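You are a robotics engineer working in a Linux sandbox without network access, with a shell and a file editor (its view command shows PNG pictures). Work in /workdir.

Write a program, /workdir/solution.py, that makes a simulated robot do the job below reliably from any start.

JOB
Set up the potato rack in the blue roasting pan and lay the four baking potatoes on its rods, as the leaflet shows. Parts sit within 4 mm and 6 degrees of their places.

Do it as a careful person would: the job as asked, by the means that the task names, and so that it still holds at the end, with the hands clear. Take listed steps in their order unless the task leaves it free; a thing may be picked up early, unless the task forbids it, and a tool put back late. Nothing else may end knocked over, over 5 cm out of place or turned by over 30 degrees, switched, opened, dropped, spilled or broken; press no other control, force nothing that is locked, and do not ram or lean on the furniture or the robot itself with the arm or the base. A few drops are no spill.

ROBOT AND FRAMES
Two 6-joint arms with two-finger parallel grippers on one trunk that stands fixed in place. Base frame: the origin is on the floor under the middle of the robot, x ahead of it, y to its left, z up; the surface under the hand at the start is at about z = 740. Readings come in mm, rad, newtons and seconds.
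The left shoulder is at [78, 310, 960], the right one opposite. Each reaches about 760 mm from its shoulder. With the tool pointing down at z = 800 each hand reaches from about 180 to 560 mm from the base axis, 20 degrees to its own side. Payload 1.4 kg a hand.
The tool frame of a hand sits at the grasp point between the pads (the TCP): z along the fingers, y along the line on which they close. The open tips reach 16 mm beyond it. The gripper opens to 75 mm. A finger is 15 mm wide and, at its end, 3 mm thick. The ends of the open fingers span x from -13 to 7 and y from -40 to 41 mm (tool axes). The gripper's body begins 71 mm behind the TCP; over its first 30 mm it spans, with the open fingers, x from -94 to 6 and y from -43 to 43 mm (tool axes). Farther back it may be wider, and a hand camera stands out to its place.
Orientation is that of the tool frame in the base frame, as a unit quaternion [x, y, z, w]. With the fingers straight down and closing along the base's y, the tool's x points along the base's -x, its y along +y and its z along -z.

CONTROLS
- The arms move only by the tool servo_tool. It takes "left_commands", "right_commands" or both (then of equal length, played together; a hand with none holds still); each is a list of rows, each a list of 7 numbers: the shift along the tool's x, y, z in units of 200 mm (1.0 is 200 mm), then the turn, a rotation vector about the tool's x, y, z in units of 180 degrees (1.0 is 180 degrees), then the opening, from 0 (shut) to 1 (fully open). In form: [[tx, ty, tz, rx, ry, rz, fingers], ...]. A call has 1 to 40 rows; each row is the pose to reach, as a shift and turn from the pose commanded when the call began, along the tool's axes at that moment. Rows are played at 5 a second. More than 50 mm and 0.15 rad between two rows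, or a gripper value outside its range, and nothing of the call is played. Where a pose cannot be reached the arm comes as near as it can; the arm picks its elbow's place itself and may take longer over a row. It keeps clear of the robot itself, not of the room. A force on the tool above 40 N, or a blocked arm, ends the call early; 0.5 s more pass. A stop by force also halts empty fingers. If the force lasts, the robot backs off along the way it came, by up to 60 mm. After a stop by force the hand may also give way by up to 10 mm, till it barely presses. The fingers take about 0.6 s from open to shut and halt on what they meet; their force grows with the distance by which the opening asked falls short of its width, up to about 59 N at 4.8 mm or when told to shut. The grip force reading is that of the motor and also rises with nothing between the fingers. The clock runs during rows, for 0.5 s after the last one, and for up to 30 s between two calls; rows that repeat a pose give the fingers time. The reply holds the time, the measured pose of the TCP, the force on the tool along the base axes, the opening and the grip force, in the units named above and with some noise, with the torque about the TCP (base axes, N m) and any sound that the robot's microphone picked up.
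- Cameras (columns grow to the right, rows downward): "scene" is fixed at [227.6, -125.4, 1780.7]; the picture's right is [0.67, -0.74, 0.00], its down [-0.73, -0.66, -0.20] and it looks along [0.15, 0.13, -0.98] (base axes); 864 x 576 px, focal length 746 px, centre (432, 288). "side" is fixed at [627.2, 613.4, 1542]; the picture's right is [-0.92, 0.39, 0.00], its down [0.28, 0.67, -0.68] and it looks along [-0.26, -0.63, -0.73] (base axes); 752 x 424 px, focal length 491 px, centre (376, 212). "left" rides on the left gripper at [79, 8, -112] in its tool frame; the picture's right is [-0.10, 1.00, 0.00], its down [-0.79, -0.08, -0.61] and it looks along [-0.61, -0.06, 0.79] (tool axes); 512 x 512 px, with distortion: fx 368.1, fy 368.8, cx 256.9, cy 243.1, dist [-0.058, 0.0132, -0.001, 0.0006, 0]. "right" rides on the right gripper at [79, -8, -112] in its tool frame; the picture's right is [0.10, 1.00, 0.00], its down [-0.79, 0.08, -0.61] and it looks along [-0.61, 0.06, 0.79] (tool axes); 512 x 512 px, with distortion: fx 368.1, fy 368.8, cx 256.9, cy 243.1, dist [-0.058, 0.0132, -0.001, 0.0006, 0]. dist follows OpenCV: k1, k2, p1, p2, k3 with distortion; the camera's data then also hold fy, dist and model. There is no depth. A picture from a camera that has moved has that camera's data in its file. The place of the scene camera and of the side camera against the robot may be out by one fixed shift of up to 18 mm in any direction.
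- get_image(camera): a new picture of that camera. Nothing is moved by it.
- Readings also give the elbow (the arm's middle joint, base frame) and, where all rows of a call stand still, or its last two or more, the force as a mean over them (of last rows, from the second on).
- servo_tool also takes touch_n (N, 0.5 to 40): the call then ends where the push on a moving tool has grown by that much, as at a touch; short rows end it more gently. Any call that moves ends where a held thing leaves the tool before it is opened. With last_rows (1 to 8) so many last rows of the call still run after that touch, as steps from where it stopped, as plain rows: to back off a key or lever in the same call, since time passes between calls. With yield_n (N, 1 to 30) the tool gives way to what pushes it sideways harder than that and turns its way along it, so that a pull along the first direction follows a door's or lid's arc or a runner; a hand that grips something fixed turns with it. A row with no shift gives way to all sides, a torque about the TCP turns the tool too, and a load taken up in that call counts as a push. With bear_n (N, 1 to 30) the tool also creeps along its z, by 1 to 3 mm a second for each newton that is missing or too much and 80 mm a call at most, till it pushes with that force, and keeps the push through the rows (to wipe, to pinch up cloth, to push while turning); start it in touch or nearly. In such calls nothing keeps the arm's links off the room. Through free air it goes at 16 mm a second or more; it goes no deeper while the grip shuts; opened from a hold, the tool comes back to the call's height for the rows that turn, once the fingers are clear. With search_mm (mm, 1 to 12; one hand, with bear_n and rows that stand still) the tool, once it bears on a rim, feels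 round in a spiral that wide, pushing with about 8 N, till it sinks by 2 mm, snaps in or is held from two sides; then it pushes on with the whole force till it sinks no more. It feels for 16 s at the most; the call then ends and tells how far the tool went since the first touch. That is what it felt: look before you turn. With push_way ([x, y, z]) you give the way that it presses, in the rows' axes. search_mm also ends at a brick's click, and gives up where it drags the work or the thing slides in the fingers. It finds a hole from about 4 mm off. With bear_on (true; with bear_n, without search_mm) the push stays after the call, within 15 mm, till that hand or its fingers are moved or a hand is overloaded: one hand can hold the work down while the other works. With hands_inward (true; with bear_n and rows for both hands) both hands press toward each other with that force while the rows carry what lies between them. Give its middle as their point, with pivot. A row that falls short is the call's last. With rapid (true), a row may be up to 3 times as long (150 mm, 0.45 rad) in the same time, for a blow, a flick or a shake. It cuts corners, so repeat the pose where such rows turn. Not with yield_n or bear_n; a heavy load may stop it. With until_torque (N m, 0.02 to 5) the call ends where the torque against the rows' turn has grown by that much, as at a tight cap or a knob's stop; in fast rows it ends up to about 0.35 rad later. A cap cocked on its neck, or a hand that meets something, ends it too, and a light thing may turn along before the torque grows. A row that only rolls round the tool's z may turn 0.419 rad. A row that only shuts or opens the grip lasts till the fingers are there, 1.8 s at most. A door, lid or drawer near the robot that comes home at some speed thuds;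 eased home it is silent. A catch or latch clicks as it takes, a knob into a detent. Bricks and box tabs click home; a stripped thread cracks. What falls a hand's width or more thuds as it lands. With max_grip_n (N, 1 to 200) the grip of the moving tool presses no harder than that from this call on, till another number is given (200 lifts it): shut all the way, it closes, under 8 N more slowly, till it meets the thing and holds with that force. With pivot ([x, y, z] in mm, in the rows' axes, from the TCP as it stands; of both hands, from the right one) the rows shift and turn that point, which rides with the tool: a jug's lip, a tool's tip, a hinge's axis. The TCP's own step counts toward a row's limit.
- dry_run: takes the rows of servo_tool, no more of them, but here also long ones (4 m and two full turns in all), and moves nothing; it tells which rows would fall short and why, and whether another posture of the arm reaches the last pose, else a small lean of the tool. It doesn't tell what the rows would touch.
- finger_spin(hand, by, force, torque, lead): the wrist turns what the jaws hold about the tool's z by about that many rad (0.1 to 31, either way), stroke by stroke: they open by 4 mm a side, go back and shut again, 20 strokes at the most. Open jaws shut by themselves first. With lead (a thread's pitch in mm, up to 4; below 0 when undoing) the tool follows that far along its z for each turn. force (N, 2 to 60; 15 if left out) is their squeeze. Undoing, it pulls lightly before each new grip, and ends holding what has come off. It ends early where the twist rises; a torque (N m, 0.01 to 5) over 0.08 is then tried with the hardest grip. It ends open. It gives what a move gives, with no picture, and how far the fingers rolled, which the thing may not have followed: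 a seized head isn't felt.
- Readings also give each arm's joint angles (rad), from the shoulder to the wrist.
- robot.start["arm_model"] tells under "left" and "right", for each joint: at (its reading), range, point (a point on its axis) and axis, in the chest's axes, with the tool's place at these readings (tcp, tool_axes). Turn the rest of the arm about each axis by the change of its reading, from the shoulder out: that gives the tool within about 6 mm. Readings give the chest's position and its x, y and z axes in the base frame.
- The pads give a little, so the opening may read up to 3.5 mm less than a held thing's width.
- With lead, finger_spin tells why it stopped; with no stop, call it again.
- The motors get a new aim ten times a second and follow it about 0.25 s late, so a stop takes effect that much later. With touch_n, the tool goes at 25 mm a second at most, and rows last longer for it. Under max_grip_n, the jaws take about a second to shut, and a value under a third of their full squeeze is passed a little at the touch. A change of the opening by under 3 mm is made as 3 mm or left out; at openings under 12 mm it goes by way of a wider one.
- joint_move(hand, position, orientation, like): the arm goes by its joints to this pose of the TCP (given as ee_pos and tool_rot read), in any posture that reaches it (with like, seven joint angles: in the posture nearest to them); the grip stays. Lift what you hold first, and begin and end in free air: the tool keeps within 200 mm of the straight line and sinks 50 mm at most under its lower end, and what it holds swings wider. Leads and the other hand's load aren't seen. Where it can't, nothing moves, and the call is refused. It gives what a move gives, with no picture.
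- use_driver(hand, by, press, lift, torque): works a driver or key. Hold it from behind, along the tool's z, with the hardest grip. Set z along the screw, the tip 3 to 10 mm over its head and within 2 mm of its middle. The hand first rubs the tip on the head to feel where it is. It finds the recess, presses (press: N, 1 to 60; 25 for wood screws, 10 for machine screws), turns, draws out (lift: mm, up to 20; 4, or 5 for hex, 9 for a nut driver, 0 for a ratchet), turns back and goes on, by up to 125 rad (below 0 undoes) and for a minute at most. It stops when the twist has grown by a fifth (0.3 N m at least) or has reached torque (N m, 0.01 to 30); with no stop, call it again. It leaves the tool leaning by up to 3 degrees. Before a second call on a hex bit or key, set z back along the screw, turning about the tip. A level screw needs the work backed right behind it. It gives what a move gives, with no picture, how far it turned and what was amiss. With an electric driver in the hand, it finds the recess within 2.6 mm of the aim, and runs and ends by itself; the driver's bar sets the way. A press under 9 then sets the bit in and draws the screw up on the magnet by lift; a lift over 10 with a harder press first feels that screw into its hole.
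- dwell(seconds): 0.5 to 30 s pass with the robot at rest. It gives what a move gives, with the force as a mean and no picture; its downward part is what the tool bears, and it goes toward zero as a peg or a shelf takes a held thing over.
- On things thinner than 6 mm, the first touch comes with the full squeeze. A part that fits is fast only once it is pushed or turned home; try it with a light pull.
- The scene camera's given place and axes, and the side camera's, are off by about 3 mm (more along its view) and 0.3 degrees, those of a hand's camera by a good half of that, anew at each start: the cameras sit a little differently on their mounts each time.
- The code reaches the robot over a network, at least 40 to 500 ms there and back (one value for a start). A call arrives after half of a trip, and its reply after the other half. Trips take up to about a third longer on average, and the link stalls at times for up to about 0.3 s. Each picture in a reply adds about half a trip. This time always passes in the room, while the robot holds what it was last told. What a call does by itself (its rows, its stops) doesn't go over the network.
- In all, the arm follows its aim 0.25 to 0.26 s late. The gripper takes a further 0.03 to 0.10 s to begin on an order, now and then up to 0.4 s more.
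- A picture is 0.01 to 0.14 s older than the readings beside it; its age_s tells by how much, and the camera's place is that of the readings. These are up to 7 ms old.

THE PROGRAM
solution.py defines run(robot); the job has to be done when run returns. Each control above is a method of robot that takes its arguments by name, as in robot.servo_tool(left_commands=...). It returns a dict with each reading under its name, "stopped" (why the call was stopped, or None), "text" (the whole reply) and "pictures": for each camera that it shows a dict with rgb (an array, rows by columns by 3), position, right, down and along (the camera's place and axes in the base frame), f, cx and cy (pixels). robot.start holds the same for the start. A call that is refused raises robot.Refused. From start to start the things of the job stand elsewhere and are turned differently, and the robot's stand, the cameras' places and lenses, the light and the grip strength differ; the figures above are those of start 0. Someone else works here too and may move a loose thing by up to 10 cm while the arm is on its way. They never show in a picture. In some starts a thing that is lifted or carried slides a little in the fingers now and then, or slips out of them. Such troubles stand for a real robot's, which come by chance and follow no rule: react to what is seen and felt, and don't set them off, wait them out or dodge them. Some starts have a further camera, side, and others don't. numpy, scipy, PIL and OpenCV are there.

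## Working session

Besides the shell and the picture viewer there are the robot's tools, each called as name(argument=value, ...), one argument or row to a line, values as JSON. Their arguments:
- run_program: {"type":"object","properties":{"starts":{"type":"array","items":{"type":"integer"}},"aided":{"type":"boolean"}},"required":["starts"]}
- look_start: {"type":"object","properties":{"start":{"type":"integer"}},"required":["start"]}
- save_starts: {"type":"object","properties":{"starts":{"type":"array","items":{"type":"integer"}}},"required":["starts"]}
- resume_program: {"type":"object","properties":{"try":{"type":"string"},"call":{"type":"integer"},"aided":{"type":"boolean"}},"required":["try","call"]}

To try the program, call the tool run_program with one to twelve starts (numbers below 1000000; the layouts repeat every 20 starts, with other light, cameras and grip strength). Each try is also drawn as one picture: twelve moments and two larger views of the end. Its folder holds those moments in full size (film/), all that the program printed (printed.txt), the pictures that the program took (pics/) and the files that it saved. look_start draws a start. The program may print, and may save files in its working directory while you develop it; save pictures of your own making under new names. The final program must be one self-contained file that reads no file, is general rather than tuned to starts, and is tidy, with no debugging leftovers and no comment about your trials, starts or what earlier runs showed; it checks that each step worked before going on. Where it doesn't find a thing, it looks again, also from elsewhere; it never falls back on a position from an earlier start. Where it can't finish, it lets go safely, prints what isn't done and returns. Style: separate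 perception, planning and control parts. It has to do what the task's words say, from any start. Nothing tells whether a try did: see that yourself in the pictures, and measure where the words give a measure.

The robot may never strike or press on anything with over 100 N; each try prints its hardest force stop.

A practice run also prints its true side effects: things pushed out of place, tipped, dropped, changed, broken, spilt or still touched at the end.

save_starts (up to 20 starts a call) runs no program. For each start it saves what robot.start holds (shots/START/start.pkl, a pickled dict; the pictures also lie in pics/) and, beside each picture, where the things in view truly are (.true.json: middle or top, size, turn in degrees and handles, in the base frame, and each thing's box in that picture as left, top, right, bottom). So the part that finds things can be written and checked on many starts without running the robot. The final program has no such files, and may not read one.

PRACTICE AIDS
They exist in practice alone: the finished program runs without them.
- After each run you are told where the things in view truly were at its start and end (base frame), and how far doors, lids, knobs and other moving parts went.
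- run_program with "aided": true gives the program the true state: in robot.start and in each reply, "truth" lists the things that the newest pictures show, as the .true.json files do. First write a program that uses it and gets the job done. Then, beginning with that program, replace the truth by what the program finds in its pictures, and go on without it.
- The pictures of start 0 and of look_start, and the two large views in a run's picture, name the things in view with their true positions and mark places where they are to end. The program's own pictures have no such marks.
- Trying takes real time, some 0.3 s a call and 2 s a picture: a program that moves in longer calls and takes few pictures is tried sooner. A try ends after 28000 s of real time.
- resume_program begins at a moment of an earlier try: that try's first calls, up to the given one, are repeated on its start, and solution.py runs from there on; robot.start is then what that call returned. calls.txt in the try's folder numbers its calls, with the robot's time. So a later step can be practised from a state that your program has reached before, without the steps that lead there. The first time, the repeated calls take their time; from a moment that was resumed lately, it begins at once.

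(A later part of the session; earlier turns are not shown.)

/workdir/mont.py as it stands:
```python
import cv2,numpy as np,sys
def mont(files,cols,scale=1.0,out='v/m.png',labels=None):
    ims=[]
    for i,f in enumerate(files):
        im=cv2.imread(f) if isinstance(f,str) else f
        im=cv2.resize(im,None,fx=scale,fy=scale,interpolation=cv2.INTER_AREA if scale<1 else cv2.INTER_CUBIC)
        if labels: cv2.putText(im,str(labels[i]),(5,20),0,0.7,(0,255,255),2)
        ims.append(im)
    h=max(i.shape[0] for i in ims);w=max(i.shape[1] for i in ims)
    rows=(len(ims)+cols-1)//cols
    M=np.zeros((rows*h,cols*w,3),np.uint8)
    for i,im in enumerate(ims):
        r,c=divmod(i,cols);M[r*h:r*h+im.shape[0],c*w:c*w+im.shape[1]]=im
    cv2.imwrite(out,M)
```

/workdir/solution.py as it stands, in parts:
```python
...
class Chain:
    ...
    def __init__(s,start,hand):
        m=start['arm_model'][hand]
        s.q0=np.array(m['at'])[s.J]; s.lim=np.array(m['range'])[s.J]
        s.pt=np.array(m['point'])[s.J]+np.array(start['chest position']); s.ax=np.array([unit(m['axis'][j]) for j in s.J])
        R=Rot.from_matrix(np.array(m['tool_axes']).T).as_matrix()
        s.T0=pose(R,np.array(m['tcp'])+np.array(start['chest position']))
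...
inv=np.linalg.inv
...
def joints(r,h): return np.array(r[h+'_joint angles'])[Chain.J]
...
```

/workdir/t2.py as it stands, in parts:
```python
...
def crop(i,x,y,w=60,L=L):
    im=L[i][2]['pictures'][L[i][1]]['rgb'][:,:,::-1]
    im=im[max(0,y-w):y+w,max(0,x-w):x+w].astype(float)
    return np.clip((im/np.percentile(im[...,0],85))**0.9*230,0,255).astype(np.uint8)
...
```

View /workdir/v/a.png

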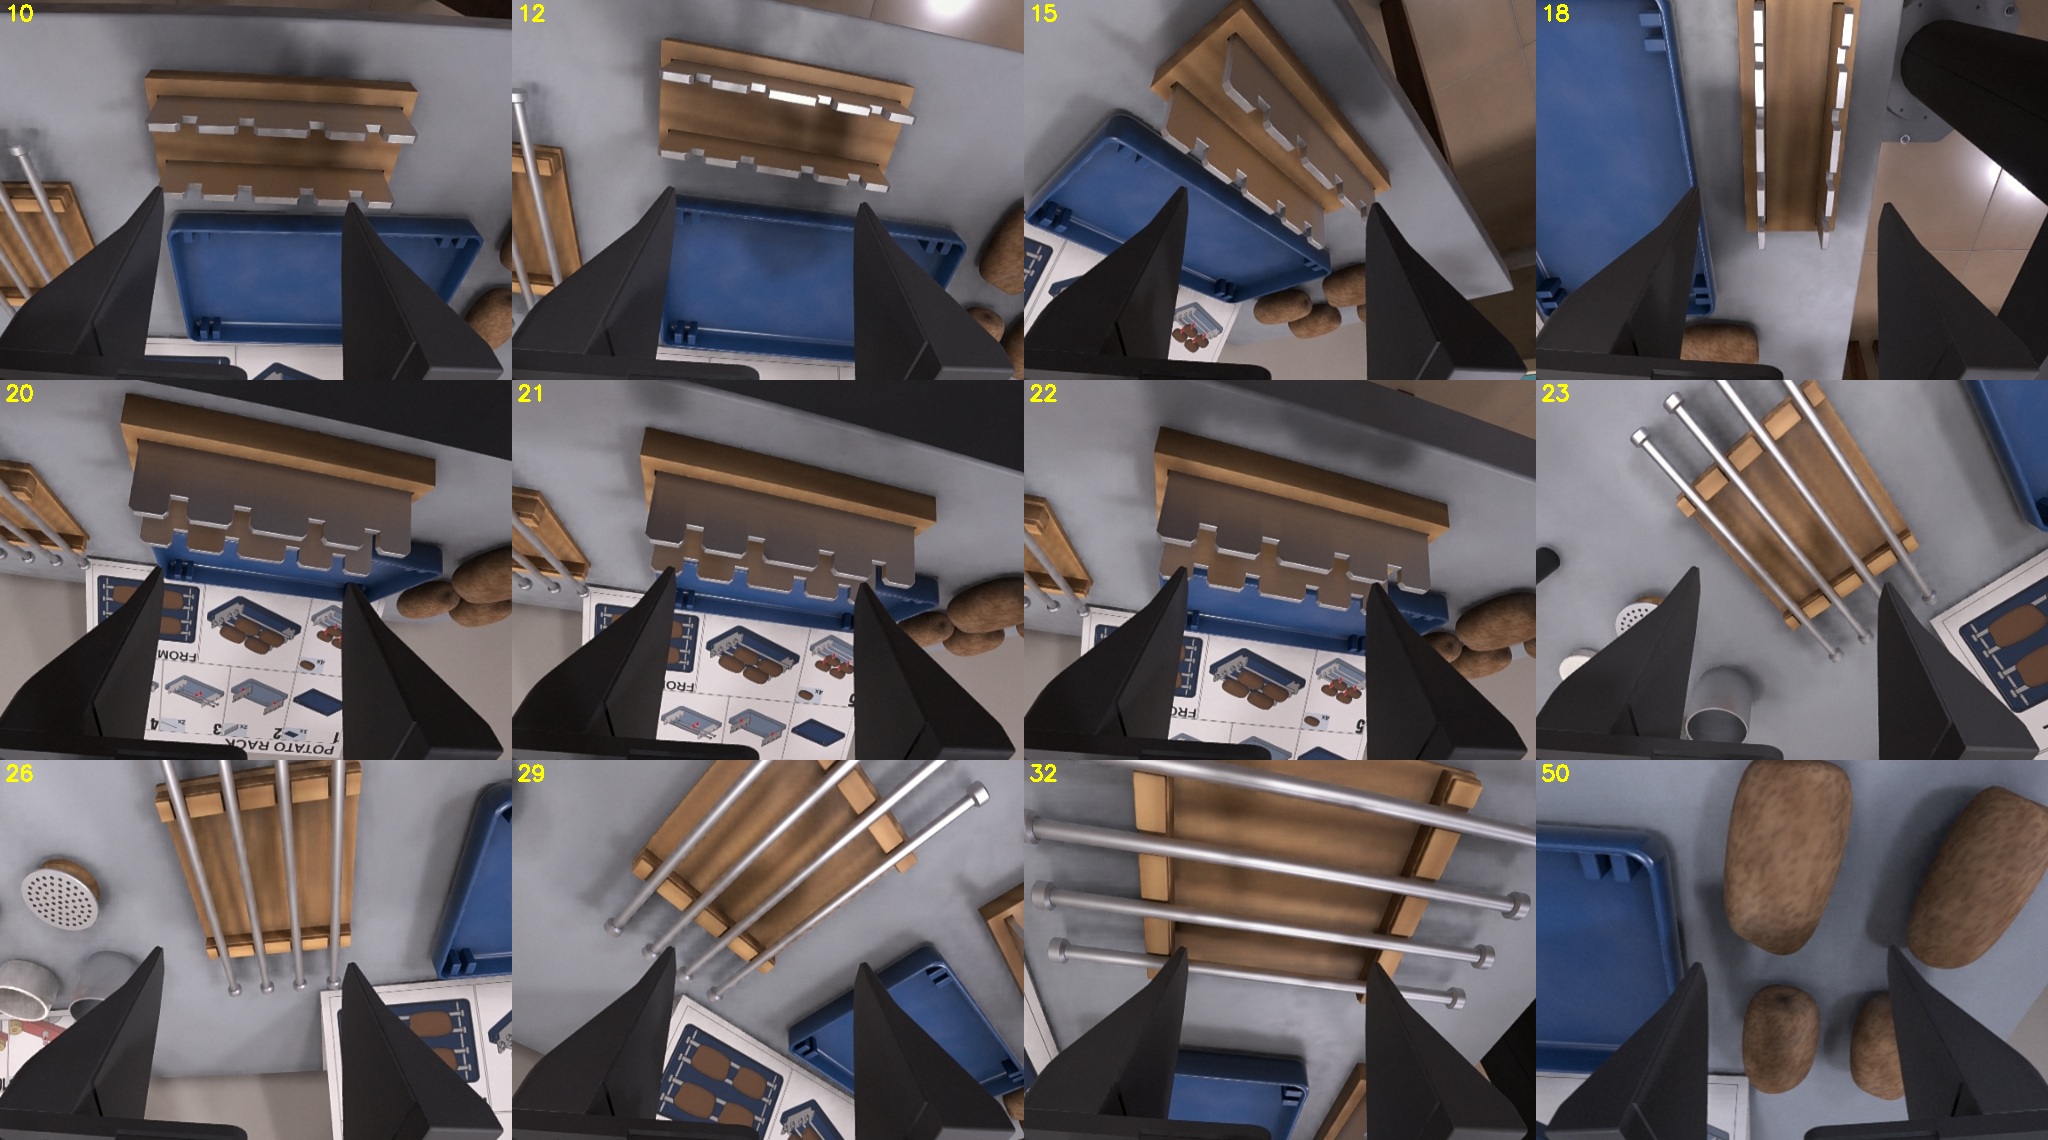

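```bash
mkdir -p /workdir/src; cd /workdir
cat > src/10_geometry.py <<'E'
"""Sets up the potato rack in the roasting pan and lays the four potatoes on its rods.

The file has four parts: geometry, perception, planning and control. The job itself is at
the end. Lengths are in mm; poses are 4 x 4 matrices.
"""
import itertools

import cv2
import numpy as np
from numpy.linalg import inv, norm
from scipy.ndimage import gaussian_filter1d
from scipy.optimize import least_squares
from scipy.spatial.transform import Rotation

# ======================================================================================
# GEOMETRY
# ======================================================================================

DEG = np.pi / 180
HANDS = ("left", "right")
SIDE = {"left": 1, "right": -1}
TABLE_Z = 740.0
DOWN = np.diag([-1.0, 1.0, -1.0])


def unit(v):
    v = np.asarray(v, float)
    return v / (norm(v, axis=-1, keepdims=True) + 1e-12)


def rot(vector):
    return cv2.Rodrigues(np.asarray(vector, float))[0]


def rotvec(matrix):
    return Rotation.from_matrix(matrix[:3, :3]).as_rotvec()


def rot_x(degrees):
    return rot([degrees * DEG, 0, 0])


def rot_y(degrees):
    return rot([0, degrees * DEG, 0])


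def rot_z(degrees):
    return rot([0, 0, degrees * DEG])


def pose(rotation=np.eye(3), position=(0, 0, 0)):
    T = np.eye(4)
    T[:3, :3], T[:3, 3] = rotation, position
    return T


def shift(x, y, z):
    return pose(position=(x, y, z))


def flat_pose(x, y, z, yaw):
    return pose(rot_z(yaw), (x, y, z))


def from_twist(twist):
    return pose(rot(twist[3:]), twist[:3])


def to_twist(T):
    return np.r_[T[:3, 3], rotvec(T)]


def apply(T, points):
    return np.asarray(points, float) @ T[:3, :3].T + T[:3, 3]


def heading(T):
    return np.arctan2(T[1, 0], T[0, 0]) / DEG


def spread(x, y, z, roll, pitch, yaw):
    """Standard deviations of a pose, in mm and degrees along its own axes."""
    return np.array([x, y, z, roll * DEG, pitch * DEG, yaw * DEG])


def facing(T, direction):
    """Of the two poses of a thing that is alike at both ends, the one whose x points this way."""
    return T if T[:3, 0] @ np.asarray(direction, float) >= 0 else T @ pose(rot_z(180))


class Chain:
    """Kinematics of one arm, over its six real joints."""

    JOINTS = [0, 1, 3, 4, 5, 6]

    def __init__(self, start, hand):
        model, chest = start["arm_model"][hand], np.array(start["chest position"])
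        self.at = np.array(model["at"])[self.JOINTS]
        self.range = np.array(model["range"])[self.JOINTS]
        self.points = np.array(model["point"])[self.JOINTS] + chest
        self.axes = unit(np.array(model["axis"])[self.JOINTS])
        axes = Rotation.from_matrix(np.array(model["tool_axes"]).T).as_matrix()
        self.tool = pose(axes, np.array(model["tcp"]) + chest)

    def frames(self, q):
        """The tool's pose and each joint's point and axis."""
        R, p, points, axes = np.eye(3), np.zeros(3), [], []
        for point, axis, angle in zip(self.points, self.axes, q - self.at):
            points.append(R @ point + p)
            axes.append(R @ axis)
            turn = rot(axis * angle)
            p, R = p + R @ (point - turn @ point), R @ turn
        return pose(R, p) @ self.tool, np.array(points), np.array(axes)

    def forward(self, q):
        return self.frames(q)[0]

    def jacobian(self, q, frame):
        """How a frame that rides on the tool moves with each joint, along its own axes."""
        _, points, axes = self.frames(q)
        R = frame[:3, :3]
        return np.vstack([(np.cross(axes, frame[:3, 3] - points) @ R).T, (axes @ R).T])

    def inverse(self, T, seed):
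        """The joint angles for a pose, or None if it is out of reach."""
        q, best = np.array(seed, float), np.inf
        for step in range(60):
            F, points, axes = self.frames(q)
            error = np.r_[T[:3, 3] - F[:3, 3], 200 * rotvec(T[:3, :3] @ F[:3, :3].T)]
            size = norm(error)
            if size < 0.03:
                return q
            if step > 8 and size > 0.98 * best:
                break
            best = min(best, size)
            J = np.vstack([np.cross(axes, F[:3, 3] - points).T, 200 * axes.T])
            change = np.linalg.solve(J.T @ J + 10 * np.eye(6), J.T @ error)
            q = q + change * min(1.0, 0.4 / np.abs(change).max())
            q = np.clip(q, self.range[:, 0], self.range[:, 1])
            q[2] = max(q[2], 0.28)
        return None


E
cat > src/20_view.py <<'E'
# ======================================================================================
# PERCEPTION
# ======================================================================================

class View:
    """One picture, with its lens and the pose that the camera is believed to have."""

    def __init__(self, picture):
        self.rgb = picture["rgb"]
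        self.image = self.rgb.astype(np.float32)
        self.height, self.width = self.rgb.shape[:2]
        axes = np.array([picture["right"], picture["down"], picture["along"]]).T
        self.given = pose(Rotation.from_matrix(axes).as_matrix(), picture["position"])
        self.pose = self.given
        self.focal = np.array([picture["f"], picture.get("fy", picture["f"])], float)
        self.centre = np.array([picture["cx"], picture["cy"]], float) - 0.5
        self.dist = np.array(picture.get("dist", np.zeros(5)), float)
        self.free = np.ones((self.height, self.width), bool)

    @property
    def eye(self):
        return self.pose[:3, 3]

    def project(self, points):
        X = (np.asarray(points, float) - self.eye) @ self.pose[:3, :3]
        depth = np.maximum(X[..., 2], 1e-3)
        x, y = X[..., 0] / depth, X[..., 1] / depth
        k1, k2, p1, p2, k3 = self.dist
        r2 = np.minimum(x * x + y * y, 2.0)
        gain = 1 + r2 * (k1 + r2 * (k2 + r2 * k3))
        bent = [x * gain + 2 * p1 * x * y + p2 * (r2 + 2 * x * x),
                y * gain + p1 * (r2 + 2 * y * y) + 2 * p2 * x * y]
        return np.stack(bent, -1) * self.focal + self.centre

    def rays(self, pixels):
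        K = np.array([[self.focal[0], 0, self.centre[0]], [0, self.focal[1], self.centre[1]], [0, 0, 1]])
        flat = cv2.undistortPoints(np.asarray(pixels, float).reshape(-1, 1, 2), K, self.dist).reshape(-1, 2)
        return np.c_[flat, np.ones(len(flat))] @ self.pose[:3, :3].T

    def on_level(self, pixels, z):
        rays = self.rays(pixels)
        return self.eye + rays * ((z - self.eye[2]) / rays[:, 2])[:, None]

    def sample(self, pixels, image=None):
        """Picture values at a two-dimensional array of pixel places."""
        image = self.image if image is None else image
        return cv2.remap(image, pixels.astype(np.float32), None, cv2.INTER_LINEAR,
                         borderMode=cv2.BORDER_REPLICATE)

    def shows(self, pixels, margin=3):
        """Which pixel places lie in the picture and are not behind the camera's own hand."""
        u, v = pixels[..., 0], pixels[..., 1]
        inside = (u > margin) & (v > margin) & (u < self.width - 1 - margin) & (v < self.height - 1 - margin)
        rows = np.clip(np.round(v), 0, self.height - 1).astype(int)
        columns = np.clip(np.round(u), 0, self.width - 1).astype(int)
        return inside & self.free[rows, columns]

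    def profiles(self, pixels, normals, reach, along=2):
        """Colours across edges: the offsets in pixels, and one row of colours for each edge."""
        offsets = np.arange(-reach, reach + 0.01, 0.5)
        lines = pixels[:, None] + normals[:, None] * offsets[None, :, None]
        tangents = np.c_[-normals[:, 1], normals[:, 0]][:, None]
        rows = [self.sample(lines + tangents * k) for k in range(-along, along + 1)]
        return offsets, np.mean(rows, 0)


def linear(colours):
    """Picture values made proportional to light, in which blur leaves an edge in its place."""
    return 255 * (np.maximum(colours, 0) / 255) ** 2.2


def slope(rows, blur=1.0):
    return np.gradient(gaussian_filter1d(rows, blur, axis=1), 0.5, axis=1)


def peaks(rows, offsets):
    """Place, height and index of the highest value in each row."""
    k = np.clip(rows.argmax(1), 1, len(offsets) - 2)
    i = np.arange(len(rows))
    a, b, c = rows[i, k - 1], rows[i, k], rows[i, k + 1]
    return offsets[k] + 0.5 * np.clip(0.5 * (a - c) / np.minimum(a - 2 * b + c, -1e-6), -1, 1), b, k


class Shape:
    """A thing's edges, and how they are told in a picture."""

    def edges(self, eye, spacing):
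        """Points and tangents of the edges that show from a place in the thing's own frame.

        The cross product of the tangent and the line of sight points out of the thing.
        """
        raise NotImplementedError

    def match(self, view, pixels, normals, reach):
        """How far along its normal each edge is found, and whether it is found at all."""
        offsets, colours = view.profiles(pixels, normals, reach + 2)
        strength = norm(slope(colours), axis=2)
        closeness = np.exp(-0.5 * (offsets / reach) ** 2) * (np.abs(offsets) <= reach)
        rough, _, k = peaks(strength * closeness, offsets)
        found, _, _ = peaks(norm(slope(linear(colours)), axis=2) * (np.abs(offsets - rough[:, None]) < 1.8), offsets)
        return found, strength[np.arange(len(k)), k] > 5.0

    def outline(self, view, T, spacing=4.0):
        """The edges in a picture: points in the thing's frame, their pixels and their normals."""
        points, tangents = self.edges(apply(inv(T), view.eye), spacing / view.focal[0])
        pixels = view.project(apply(T, points))
        steps = view.project(apply(T, points + 0.1 * tangents)) - pixels
        ahead = (apply(T, points) - view.eye) @ view.pose[:3, 2] > 15
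        keep = ahead & view.shows(pixels) & (norm(steps, axis=1) > 1e-3)
        steps = unit(steps[keep])
        return points[keep], pixels[keep], np.c_[steps[:, 1], -steps[:, 0]]


class Fit:
    """A fitted pose, with the number and share of edge points that agree with it."""

    def __init__(self, T, count=0, share=0.0, information=np.zeros((6, 6))):
        self.pose, self.count, self.share, self.information = T, count, share, information

    def good(self, count, share):
        return self.count >= count and self.share >= share


def fit_shape(shape, views, guess, sigma, reaches=(6, 4, 3, 2), start=None):
    """Moves a shape until its edges lie on those of the pictures, held near the guess by sigma."""
    T = guess if start is None else start
    fit = Fit(T)
    for reach in reaches:
        found, expected = [], 0
        for view in views:
            points, pixels, normals = shape.outline(view, T)
            expected += len(points)
            if len(points):
                offsets, ok = shape.match(view, pixels, normals, reach)
                found.append((view, points[ok], (pixels + normals * offsets[:, None])[ok], normals[ok]))
        if sum(len(f[1]) for f in found) < 6:
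            return Fit(T)

        def misses(at):
            return np.concatenate([((v.project(apply(at, p)) - m) * n).sum(1) for v, p, m, n in found])

        probes = np.diag([0.01] * 3 + [1e-4] * 3)
        for scale in (1.0, 0.5, 0.25, 0.2):
            r = misses(T)
            J = np.array([(misses(T @ from_twist(p)) - r) / p.sum() for p in probes]).T
            weights = 1 / (1 + (r / max(0.5, scale * reach)) ** 2) / max(0.8, 0.15 * reach) ** 2
            information = J.T @ (J * weights[:, None])
            pull = J.T @ (weights * r) + to_twist(inv(guess) @ T) / sigma ** 2
            T = T @ from_twist(-np.linalg.solve(information + np.diag(sigma ** -2.0), pull))
        count = int((np.abs(misses(T)) < 1.2).sum())
        fit = Fit(T, count, count / expected, information)
    return fit


def along_lines(starts, ends, eye, spacing):
    """Points on straight edges, evenly spread as seen from the eye; and the edge of each."""
    a, b = starts - eye, ends - eye
    angles = np.arccos(np.clip((unit(a) * unit(b)).sum(1), -1, 1))
    total = np.r_[0, np.cumsum(angles)]
    marks = np.arange(spacing / 2, total[-1], spacing)
    k = np.searchsorted(total, marks, "right") - 1
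    t = (marks - total[k]) / angles[k]
    near, far = norm(a[k], axis=1) * np.sin(t * angles[k]), norm(b[k], axis=1) * np.sin((1 - t) * angles[k])
    t = (near / (near + far))[:, None]
    return starts[k] * (1 - t) + ends[k] * t, unit(ends - starts)[k], k


class Convex(Shape):
    """A convex thing, of which the silhouette is used."""

    def __init__(self, vertices):
        self.vertices = np.asarray(vertices, float)

    def edges(self, eye, spacing):
        rays = unit(self.vertices - eye)
        ahead = unit(rays.min(0) + rays.max(0))
        across = unit(np.cross(ahead, [0.3, 0.5, 0.8]))
        flat = rays @ np.c_[across, np.cross(ahead, across)] / np.maximum(rays @ ahead, 0.02)[:, None]
        hull = self.vertices[cv2.convexHull((1000 * flat).astype(np.float32), returnPoints=False).ravel()]
        return along_lines(hull, np.roll(hull, -1, 0), eye, spacing)[:2]


def rounded_loop(half_x, half_y, radius, z):
    corners = []
    for k, (sx, sy) in enumerate([(1, 1), (-1, 1), (-1, -1), (1, -1)]):
        t = (k + np.linspace(0, 1, 7)) * np.pi / 2
        corners.append(np.c_[sx * (half_x - radius) + radius * np.cos(t),
                             sy * (half_y - radius) + radius * np.sin(t), np.full(7, z)])
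    return np.vstack(corners)


def blueness(colours):
    return np.log((colours[..., 2] + 8) / (colours[..., 0] + 8))


class Pan(Convex):
    """The roasting pan. Its frame lies on the table, with y along its length."""

    def __init__(self):
        loops = []
        for t in np.linspace(0, np.pi / 2, 4):
            c, s = 1 - np.cos(t), 1 - np.sin(t)
            loops.append(rounded_loop(85 - 2.4 * c, 135 - 2.4 * c, 12.3 - 2.4 * c, 28 - 2.4 * s))
            loops.append(rounded_loop(83.8 - 6.4 * c, 133.8 - 6.4 * c, 12.3 - 6.4 * c, 6.4 * s))
        super().__init__(np.vstack(loops))

    def match(self, view, pixels, normals, reach):
        offsets, colours = view.profiles(pixels, normals, reach + 4)
        smooth = gaussian_filter1d(colours, 1.0, axis=1)
        blue = blueness(smooth)
        rough, _, k = peaks(-slope(blue, 1.5) * (np.abs(offsets) <= reach), offsets)
        i, inner, outer = np.arange(len(k)), np.maximum(k - 6, 0), np.minimum(k + 6, len(offsets) - 1)
        found, rise, _ = peaks(slope(linear(colours[..., 0])) * (np.abs(offsets - rough[:, None]) < 2.6), offsets)
        ok = (blue[i, inner] - blue[i, outer] > 0.18) & (blue[i, outer] < 0.35) & (rise > 1.0)
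        return found + 0.7, ok & (smooth[i, outer, 0] > smooth[i, inner, 0] + 10)


PAN = Pan()


E
cat > src/30_calib.py <<'E'
class Calibration:
    """Where the hands and cameras truly are, worked out from their sightings of the pan.

    Each arm has an offset in every joint and its camera sits a little off on its mount; the
    scene camera is off by a shift and a small turn.
    """

    PLAY = 0.17 * DEG
    PRIOR = np.r_[np.tile(np.r_[np.full(6, 2.0 * DEG), spread(1.5, 1.5, 1.5, 0.2, 0.2, 0.2)], 2),
                  spread(10, 10, 10, 0.3, 0.3, 0.3), 2.0]

    def __init__(self, chains):
        self.chains = chains
        self.values = np.zeros(len(self.PRIOR))
        self.sightings = []
        self.pans = []

    @property
    def table(self):
        return TABLE_Z + self.values[30]

    def offsets(self, hand, values=None):
        k = 12 * HANDS.index(hand)
        return (self.values if values is None else values)[k:k + 6]

    def tool(self, hand, q):
        return self.chains[hand].forward(q + self.offsets(hand))

    def camera(self, view, values=None):
        values = self.values if values is None else values
        if view.name not in HANDS:
            return view.given @ from_twist(values[24:30])
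        k = 12 * HANDS.index(view.name)
        tool = self.chains[view.name].forward(view.joints + self.offsets(view.name, values))
        return tool @ view.mount @ from_twist(values[k + 6:k + 12])

    def add(self, view, fit, moved):
        """Takes in a sighting; `moved` says that the pan may stand elsewhere than in the last."""
        if moved or not self.pans:
            self.pans.append([fit.pose[0, 3], fit.pose[1, 3], heading(fit.pose)])
        covariance = inv(fit.information + 1e-9 * np.eye(6)) + np.diag(spread(0.3, 0.3, 0.3, 0.08, 0.08, 0.08) ** 2)
        if view.name in HANDS:
            J = self.chains[view.name].jacobian(view.joints + self.offsets(view.name), fit.pose)
            covariance += J @ J.T * self.PLAY ** 2
        whiten = inv(np.linalg.cholesky((covariance + covariance.T) / 2))
        self.sightings.append((view, inv(view.pose) @ fit.pose, whiten, len(self.pans) - 1))

    def solve(self):
        """Updates the values, and returns how badly each sighting agrees with them."""
        n = len(self.PRIOR)

        def misses(x):
            values, pans = x[:n] * self.PRIOR, x[n:].reshape(-1, 3)
            out = []
            for view, seen, whiten, k in self.sightings:
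                placed = flat_pose(*pans[k, :2], TABLE_Z + values[30], pans[k, 2])
                out.append(whiten @ to_twist(inv(self.camera(view, values) @ seen) @ placed))
            return np.concatenate(out + [x[:n]])

        x = np.r_[self.values / self.PRIOR, np.ravel(self.pans)]
        result = least_squares(misses, x, loss="soft_l1", f_scale=2.0, max_nfev=12)
        self.values, self.pans = result.x[:n] * self.PRIOR, result.x[n:].reshape(-1, 3).tolist()
        return norm(result.fun[:-n].reshape(-1, 6), axis=1)


def read_tool(reading, hand):
    return pose(Rotation.from_quat(reading[hand + "_tool_rot"]).as_matrix(), reading[hand + "_ee_pos"])


def read_joints(chain, reading, hand):
    """The joint angles, made finer by the reading of the tool's place."""
    q = np.array(reading[hand + "_joint angles"])[Chain.JOINTS]
    tool = chain.forward(q)
    J = chain.jacobian(q, shift(*tool[:3, 3]))[:3]
    miss = np.array(reading[hand + "_ee_pos"]) - tool[:3, 3]
    return q + J.T @ np.linalg.solve(J @ J.T + (0.1 / 0.0004) ** 2 * np.eye(3), miss)


E
cat > build.sh <<'E'
#!/bin/bash
cd /workdir; cat src/*.py > lib.py; cat lib.py $1 > solution.py; python3 -c "import ast;ast.parse(open('solution.py').read())"
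E
chmod +x build.sh; ./build.sh
cat > dev.py <<'E'
from lib import *
import pickle
from mont import mont
np.set_printoptions(precision=2,suppress=True,linewidth=170)
def draw(view,uvs,scale=1,cols=((0,255,0),(0,0,255),(0,255,255),(255,0,255),(255,255,0))*3,crop=None):
    im=cv2.resize(view.rgb[:,:,::-1].copy(),None,fx=scale,fy=scale,interpolation=cv2.INTER_CUBIC)
    for uv,c in zip(uvs,cols):
        for p in uv:
            if np.abs(p).max()<5000:
                x,y=(int(v) for v in np.round((p+0.5)*scale-0.5));cv2.rectangle(im,(x,y),(x+(scale>1),y+(scale>1)),c,-1)
    return im if crop is None else im[crop[1]*scale:crop[3]*scale,crop[0]*scale:crop[2]*scale]
def old_views(run,start):
    st=pickle.load(open(f'shots/{start}/start.pkl','rb'));ch={h:Chain(st,h) for h in HANDS};V=[]
    for t,c,r,last,cmd in pickle.load(open(f'runs/{run}/log.pkl','rb')):
        v=View(r['pictures'][c]);v.name=c;v.tag=t
        if c in HANDS:
            v.joints=read_joints(ch[c],last,c);v.mount=inv(ch[c].forward(v.joints))@v.given;v.opening=last[c+'_gripper_width']
        V.append(v)
    return ch,V
E
cat > t9.py <<'E'
from dev import *
import time
ch,V=old_views('005_start16',16);cal=Calibration(ch)
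G=flat_pose(518,-1,740,1)
for h in HANDS:
    M=np.array([to_twist(v.mount) for v in V if v.name==h]);print(h,M.mean(0),M.std(0)*[1,1,1,57,57,57])
for v in V:
    if v.tag=='pan' or v.name=='scene':
        t=time.time();f=fit_shape(PAN,[v],G,spread(20,20,15,4,4,4),(30,20,12,6,3,3));cal.add(v,f,False);print(v.name,f.count,round(f.share,2),end='; ')
t=time.time();print(cal.solve(),time.time()-t,cal.pans)
print((cal.values[:24].reshape(2,12)/np.r_[[DEG]*6,1,1,1,[DEG]*3]),cal.values[24:]/np.r_[1,1,1,[DEG]*3,1])
for v in V:
    if v.name!='side': v.pose=cal.camera(v)
pickle.dump((V,cal.pans,cal.table),open('v16.pkl','wb'))
E
python3 t9.py
```

```text
left [  78.04    7.95 -112.8    -0.5    -0.55    1.6 ] [0.28 0.79 0.23 0.04 0.04 0.04]
right [  79.02   -7.64 -112.45   -0.53   -0.48    1.41] [0.13 0.2  0.15 0.04 0.04 0.03]
right 103 0.66; right 152 0.84; right 172 0.83; right 177 0.9; right 120 0.6; right 156 0.88; right 107 0.56; right 80 0.45; right 111 0.63; right 120 0.7; left 136 0.88; left 99 0.69; left 145 0.79; left 115 0.64; left 115 0.63; left 134 0.71; left 127 0.78; left 115 0.66; left 145 0.9; left 144 0.95; scene 142 0.99; [ 5.36  3.9   5.31  3.18  2.66  2.6   3.72  4.74  1.24  2.93  3.32  4.39  3.04  2.6   2.47  5.78  2.92  5.46  2.02  2.66 12.81] 0.9650812149047852 [[523.8211495750313, 6.674961080751422, 1.2891146775627391]]
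[[-0.59  0.65 -0.17  0.3   0.79 -0.65  0.64  0.2   0.06  0.   -0.03 -0.04]
 [-0.62  2.28 -2.95  1.95 -1.42 -1.6   0.26  1.94  1.17  0.06  0.   -0.03]] [-12.8  -11.48  41.68   0.08  -0.16   0.07  -0.42]
```

```bash
cd /workdir; cat > t10.py <<'E'
from dev import *
import json
ims=[]
for i in range(20):
    st=pickle.load(open(f'shots/{i}/start.pkl','rb'))
    t=[x for x in json.load(open(f'shots/{i}/pics/000_scene.true.json'))['things'] if x['name']=='roasting pan'][0]
    v=View(st['pictures']['scene']);G=flat_pose(*t['centre'][:2],740,t['yaw']+90)
    f=fit_shape(PAN,[v],G,spread(20,20,40,.4,.4,4),(20,12,6,3,3))
    ch={h:Chain(st,h) for h in HANDS}
    m=[to_twist(inv(ch[h].forward(read_joints(ch[h],st,h)))@View(st['pictures'][h]).given) for h in HANDS]
    print(i,f.count,round(f.share,2),to_twist(inv(G)@f.pose)/[1,1,1,DEG,DEG,DEG],m[0][:3],m[0][3:]/DEG,m[1][:3],st['pictures']['left']['f'])
    if i in(16,14,4):
        u=PAN.outline(v,f.pose)[1];c=u.mean(0).astype(int);ims.append(draw(v,[u],3,crop=(c[0]-120,c[1]-90,c[0]+120,c[1]+90)))
mont(ims,3,1,'v/a.png')
E
python3 t10.py
```

```text
0 89 0.61 [ 8.39  0.97  3.53  0.02  0.01 -0.4 ] [  79.36    8.23 -113.02] [-28.45 -31.39  91.69] [  78.96   -7.87 -112.46] 368.1
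1 115 0.93 [-7.71 -6.29 13.21  0.38  0.45  0.05] [  78.82    8.56 -112.96] [-28.46 -31.34  91.75] [  78.84   -8.08 -112.2 ] 368.1
2 145 0.94 [-3.13 -7.81 12.12  0.11 -0.42 -0.02] [  78.52    8.72 -113.12] [-28.49 -31.42  91.81] [  79.17   -7.74 -112.26] 368.1
3 92 0.77 [-6.17 -9.86 22.63  0.15  0.01 -0.37] [  78.7     8.8  -112.99] [-28.43 -31.39  91.76] [  79.07   -7.89 -112.38] 368.1
4 106 0.91 [-9.12 14.15 25.28  0.09  0.01  0.17] [  78.37    6.61 -112.88] [-28.5  -31.44  91.68] [  79.13   -7.45 -112.37] 368.1
5 117 1.0 [-1.75  4.4  17.71  0.13  0.48 -0.09] [  79.05    7.14 -112.49] [-28.38 -31.42  91.78] [  79.27   -7.32 -112.21] 368.1
6 113 0.92 [ -7.09 -13.71  24.57   0.03  -0.03  -0.26] [  78.41    8.92 -113.09] [-28.46 -31.34  91.72] [  78.89   -8.11 -112.13] 368.1
7 71 0.61 [-15.85  -3.51  18.4    0.07  -0.05  -0.24] [  77.83    7.36 -113.15] [-28.4  -31.36  91.73] [  78.91   -8.04 -112.39] 368.1
8 124 1.0 [ 0.53 -8.2  13.31 -0.09  0.19  0.31] [  79.22    8.45 -112.78] [-28.44 -31.39  91.73] [  78.86   -7.9  -112.48] 368.1
9 137 0.99 [-7.8  -4.51 14.63  0.37  0.62 -0.27] [  77.94    7.44 -112.92] [-28.28 -31.38  91.79] [  79.53   -7.68 -112.52] 368.1
10 110 0.98 [-18.44  -6.83  20.85   0.01   0.35  -0.24] [  77.86    8.2  -112.85] [-28.29 -31.32  91.86] [  79.49   -8.07 -112.22] 368.1
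11 115 0.99 [-7.63  7.   18.17  0.17 -0.43  0.01] [  78.84    7.21 -112.75] [-28.5  -31.46  91.8 ] [  79.27   -7.47 -112.39] 368.1
12 120 0.98 [ 5.25  8.46 20.4  -0.02  0.37  0.67] [  79.07    7.46 -113.  ] [-28.38 -31.23  91.67] [  78.72   -7.11 -112.6 ] 368.1
13 92 0.77 [-12.79   0.87  27.23  -0.05  -0.15  -0.23] [  78.31    7.53 -112.54] [-28.34 -31.38  91.82] [  79.4    -7.95 -112.45] 368.1
14 116 0.98 [ 1.16 -1.51 19.42 -0.02  0.32  0.15] [  79.64    7.99 -112.94] [-28.5  -31.34  91.7 ] [  78.63   -7.62 -112.04] 368.1
15 111 0.89 [-3.52 -0.17 19.39 -0.05 -0.12  0.23] [  78.17    7.67 -112.76] [-28.35 -31.4   91.77] [  79.2    -8.06 -112.23] 368.1
16 143 0.99 [-18.87   3.01  23.29  -0.27   0.09   0.2 ] [  77.61    7.62 -113.09] [-28.5  -31.42  91.67] [  79.39   -7.68 -112.47] 368.1
17 141 0.96 [-14.36   4.95  17.94   0.08  -0.35  -0.1 ] [  78.13    7.3  -112.78] [-28.47 -31.37  91.73] [  79.13   -7.7  -112.34] 368.1
18 114 0.98 [-8.47 -6.94 13.06  0.46  0.45  0.34] [  77.68    7.58 -112.91] [-28.4  -31.36  91.82] [  79.22   -8.01 -112.31] 368.1
19 103 0.98 [-15.8    2.5   17.39  -0.22  -0.06  -0.3 ] [  78.24    7.2  -113.06] [-28.59 -31.31  91.69] [  79.1    -7.92 -112.4 ] 368.1
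```

View /workdir/v/a.png

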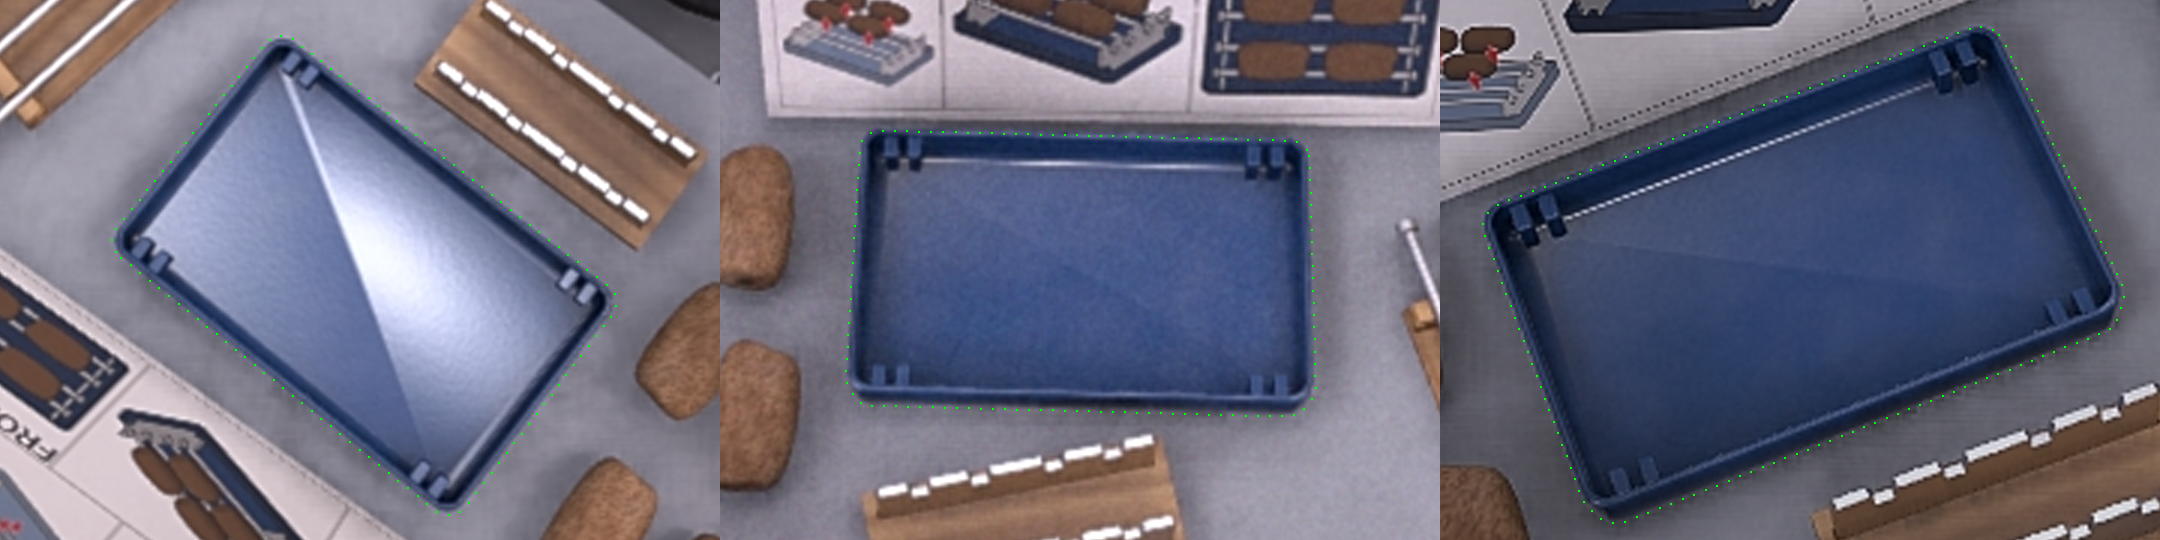

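```bash
cd /workdir; ls; cat build.sh; cat dev.py; cat mont.py
```

```text
ba.py
ba2.py
ba3.pkl
ba3_y.pkl
base.py
build.sh
dev.py
fit3.pkl
kin.py
lib.py
mont.py
pics
runs
shots
solution.py
src
start0
t1.py
t10.py
t2.py
t3.py
t4.py
t5.py
t6.py
t7.py
t8.py
t9.py
v
v16.pkl
vis.py
#!/bin/bash
cd /workdir; cat src/*.py > lib.py; cat lib.py $1 > solution.py; python3 -c "import ast;ast.parse(open('solution.py').read())"
from lib import *
import pickle
from mont import mont
np.set_printoptions(precision=2,suppress=True,linewidth=170)
def draw(view,uvs,scale=1,cols=((0,255,0),(0,0,255),(0,255,255),(255,0,255),(255,255,0))*3,crop=None):
    im=cv2.resize(view.rgb[:,:,::-1].copy(),None,fx=scale,fy=scale,interpolation=cv2.INTER_CUBIC)
    for uv,c in zip(uvs,cols):
        for p in uv:
            if np.abs(p).max()<5000:
                x,y=(int(v) for v in np.round((p+0.5)*scale-0.5));cv2.rectangle(im,(x,y),(x+(scale>1),y+(scale>1)),c,-1)
    return im if crop is None else im[crop[1]*scale:crop[3]*scale,crop[0]*scale:crop[2]*scale]
def old_views(run,start):
    st=pickle.load(open(f'shots/{start}/start.pkl','rb'));ch={h:Chain(st,h) for h in HANDS};V=[]
    for t,c,r,last,cmd in pickle.load(open(f'runs/{run}/log.pkl','rb')):
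        v=View(r['pictures'][c]);v.name=c;v.tag=t
        if c in HANDS:
            v.joints=read_joints(ch[c],last,c);v.mount=inv(ch[c].forward(v.joints))@v.given;v.opening=last[c+'_gripper_width']
        V.append(v)
    return ch,V
import cv2,numpy as np,sys
def mont(files,cols,scale=1.0,out='v/m.png',labels=None):
    ims=[]
    for i,f in enumerate(files):
        im=cv2.imread(f) if isinstance(f,str) else f
        im=cv2.resize(im,None,fx=scale,fy=scale,interpolation=cv2.INTER_AREA if scale<1 else cv2.INTER_CUBIC)
        if labels: cv2.putText(im,str(labels[i]),(5,20),0,0.7,(0,255,255),2)
        ims.append(im)
    h=max(i.shape[0] for i in ims);w=max(i.shape[1] for i in ims)
    rows=(len(ims)+cols-1)//cols
    M=np.zeros((rows*h,cols*w,3),np.uint8)
    for i,im in enumerate(ims):
        r,c=divmod(i,cols);M[r*h:r*h+im.shape[0],c*w:c*w+im.shape[1]]=im
    cv2.imwrite(out,M)
```

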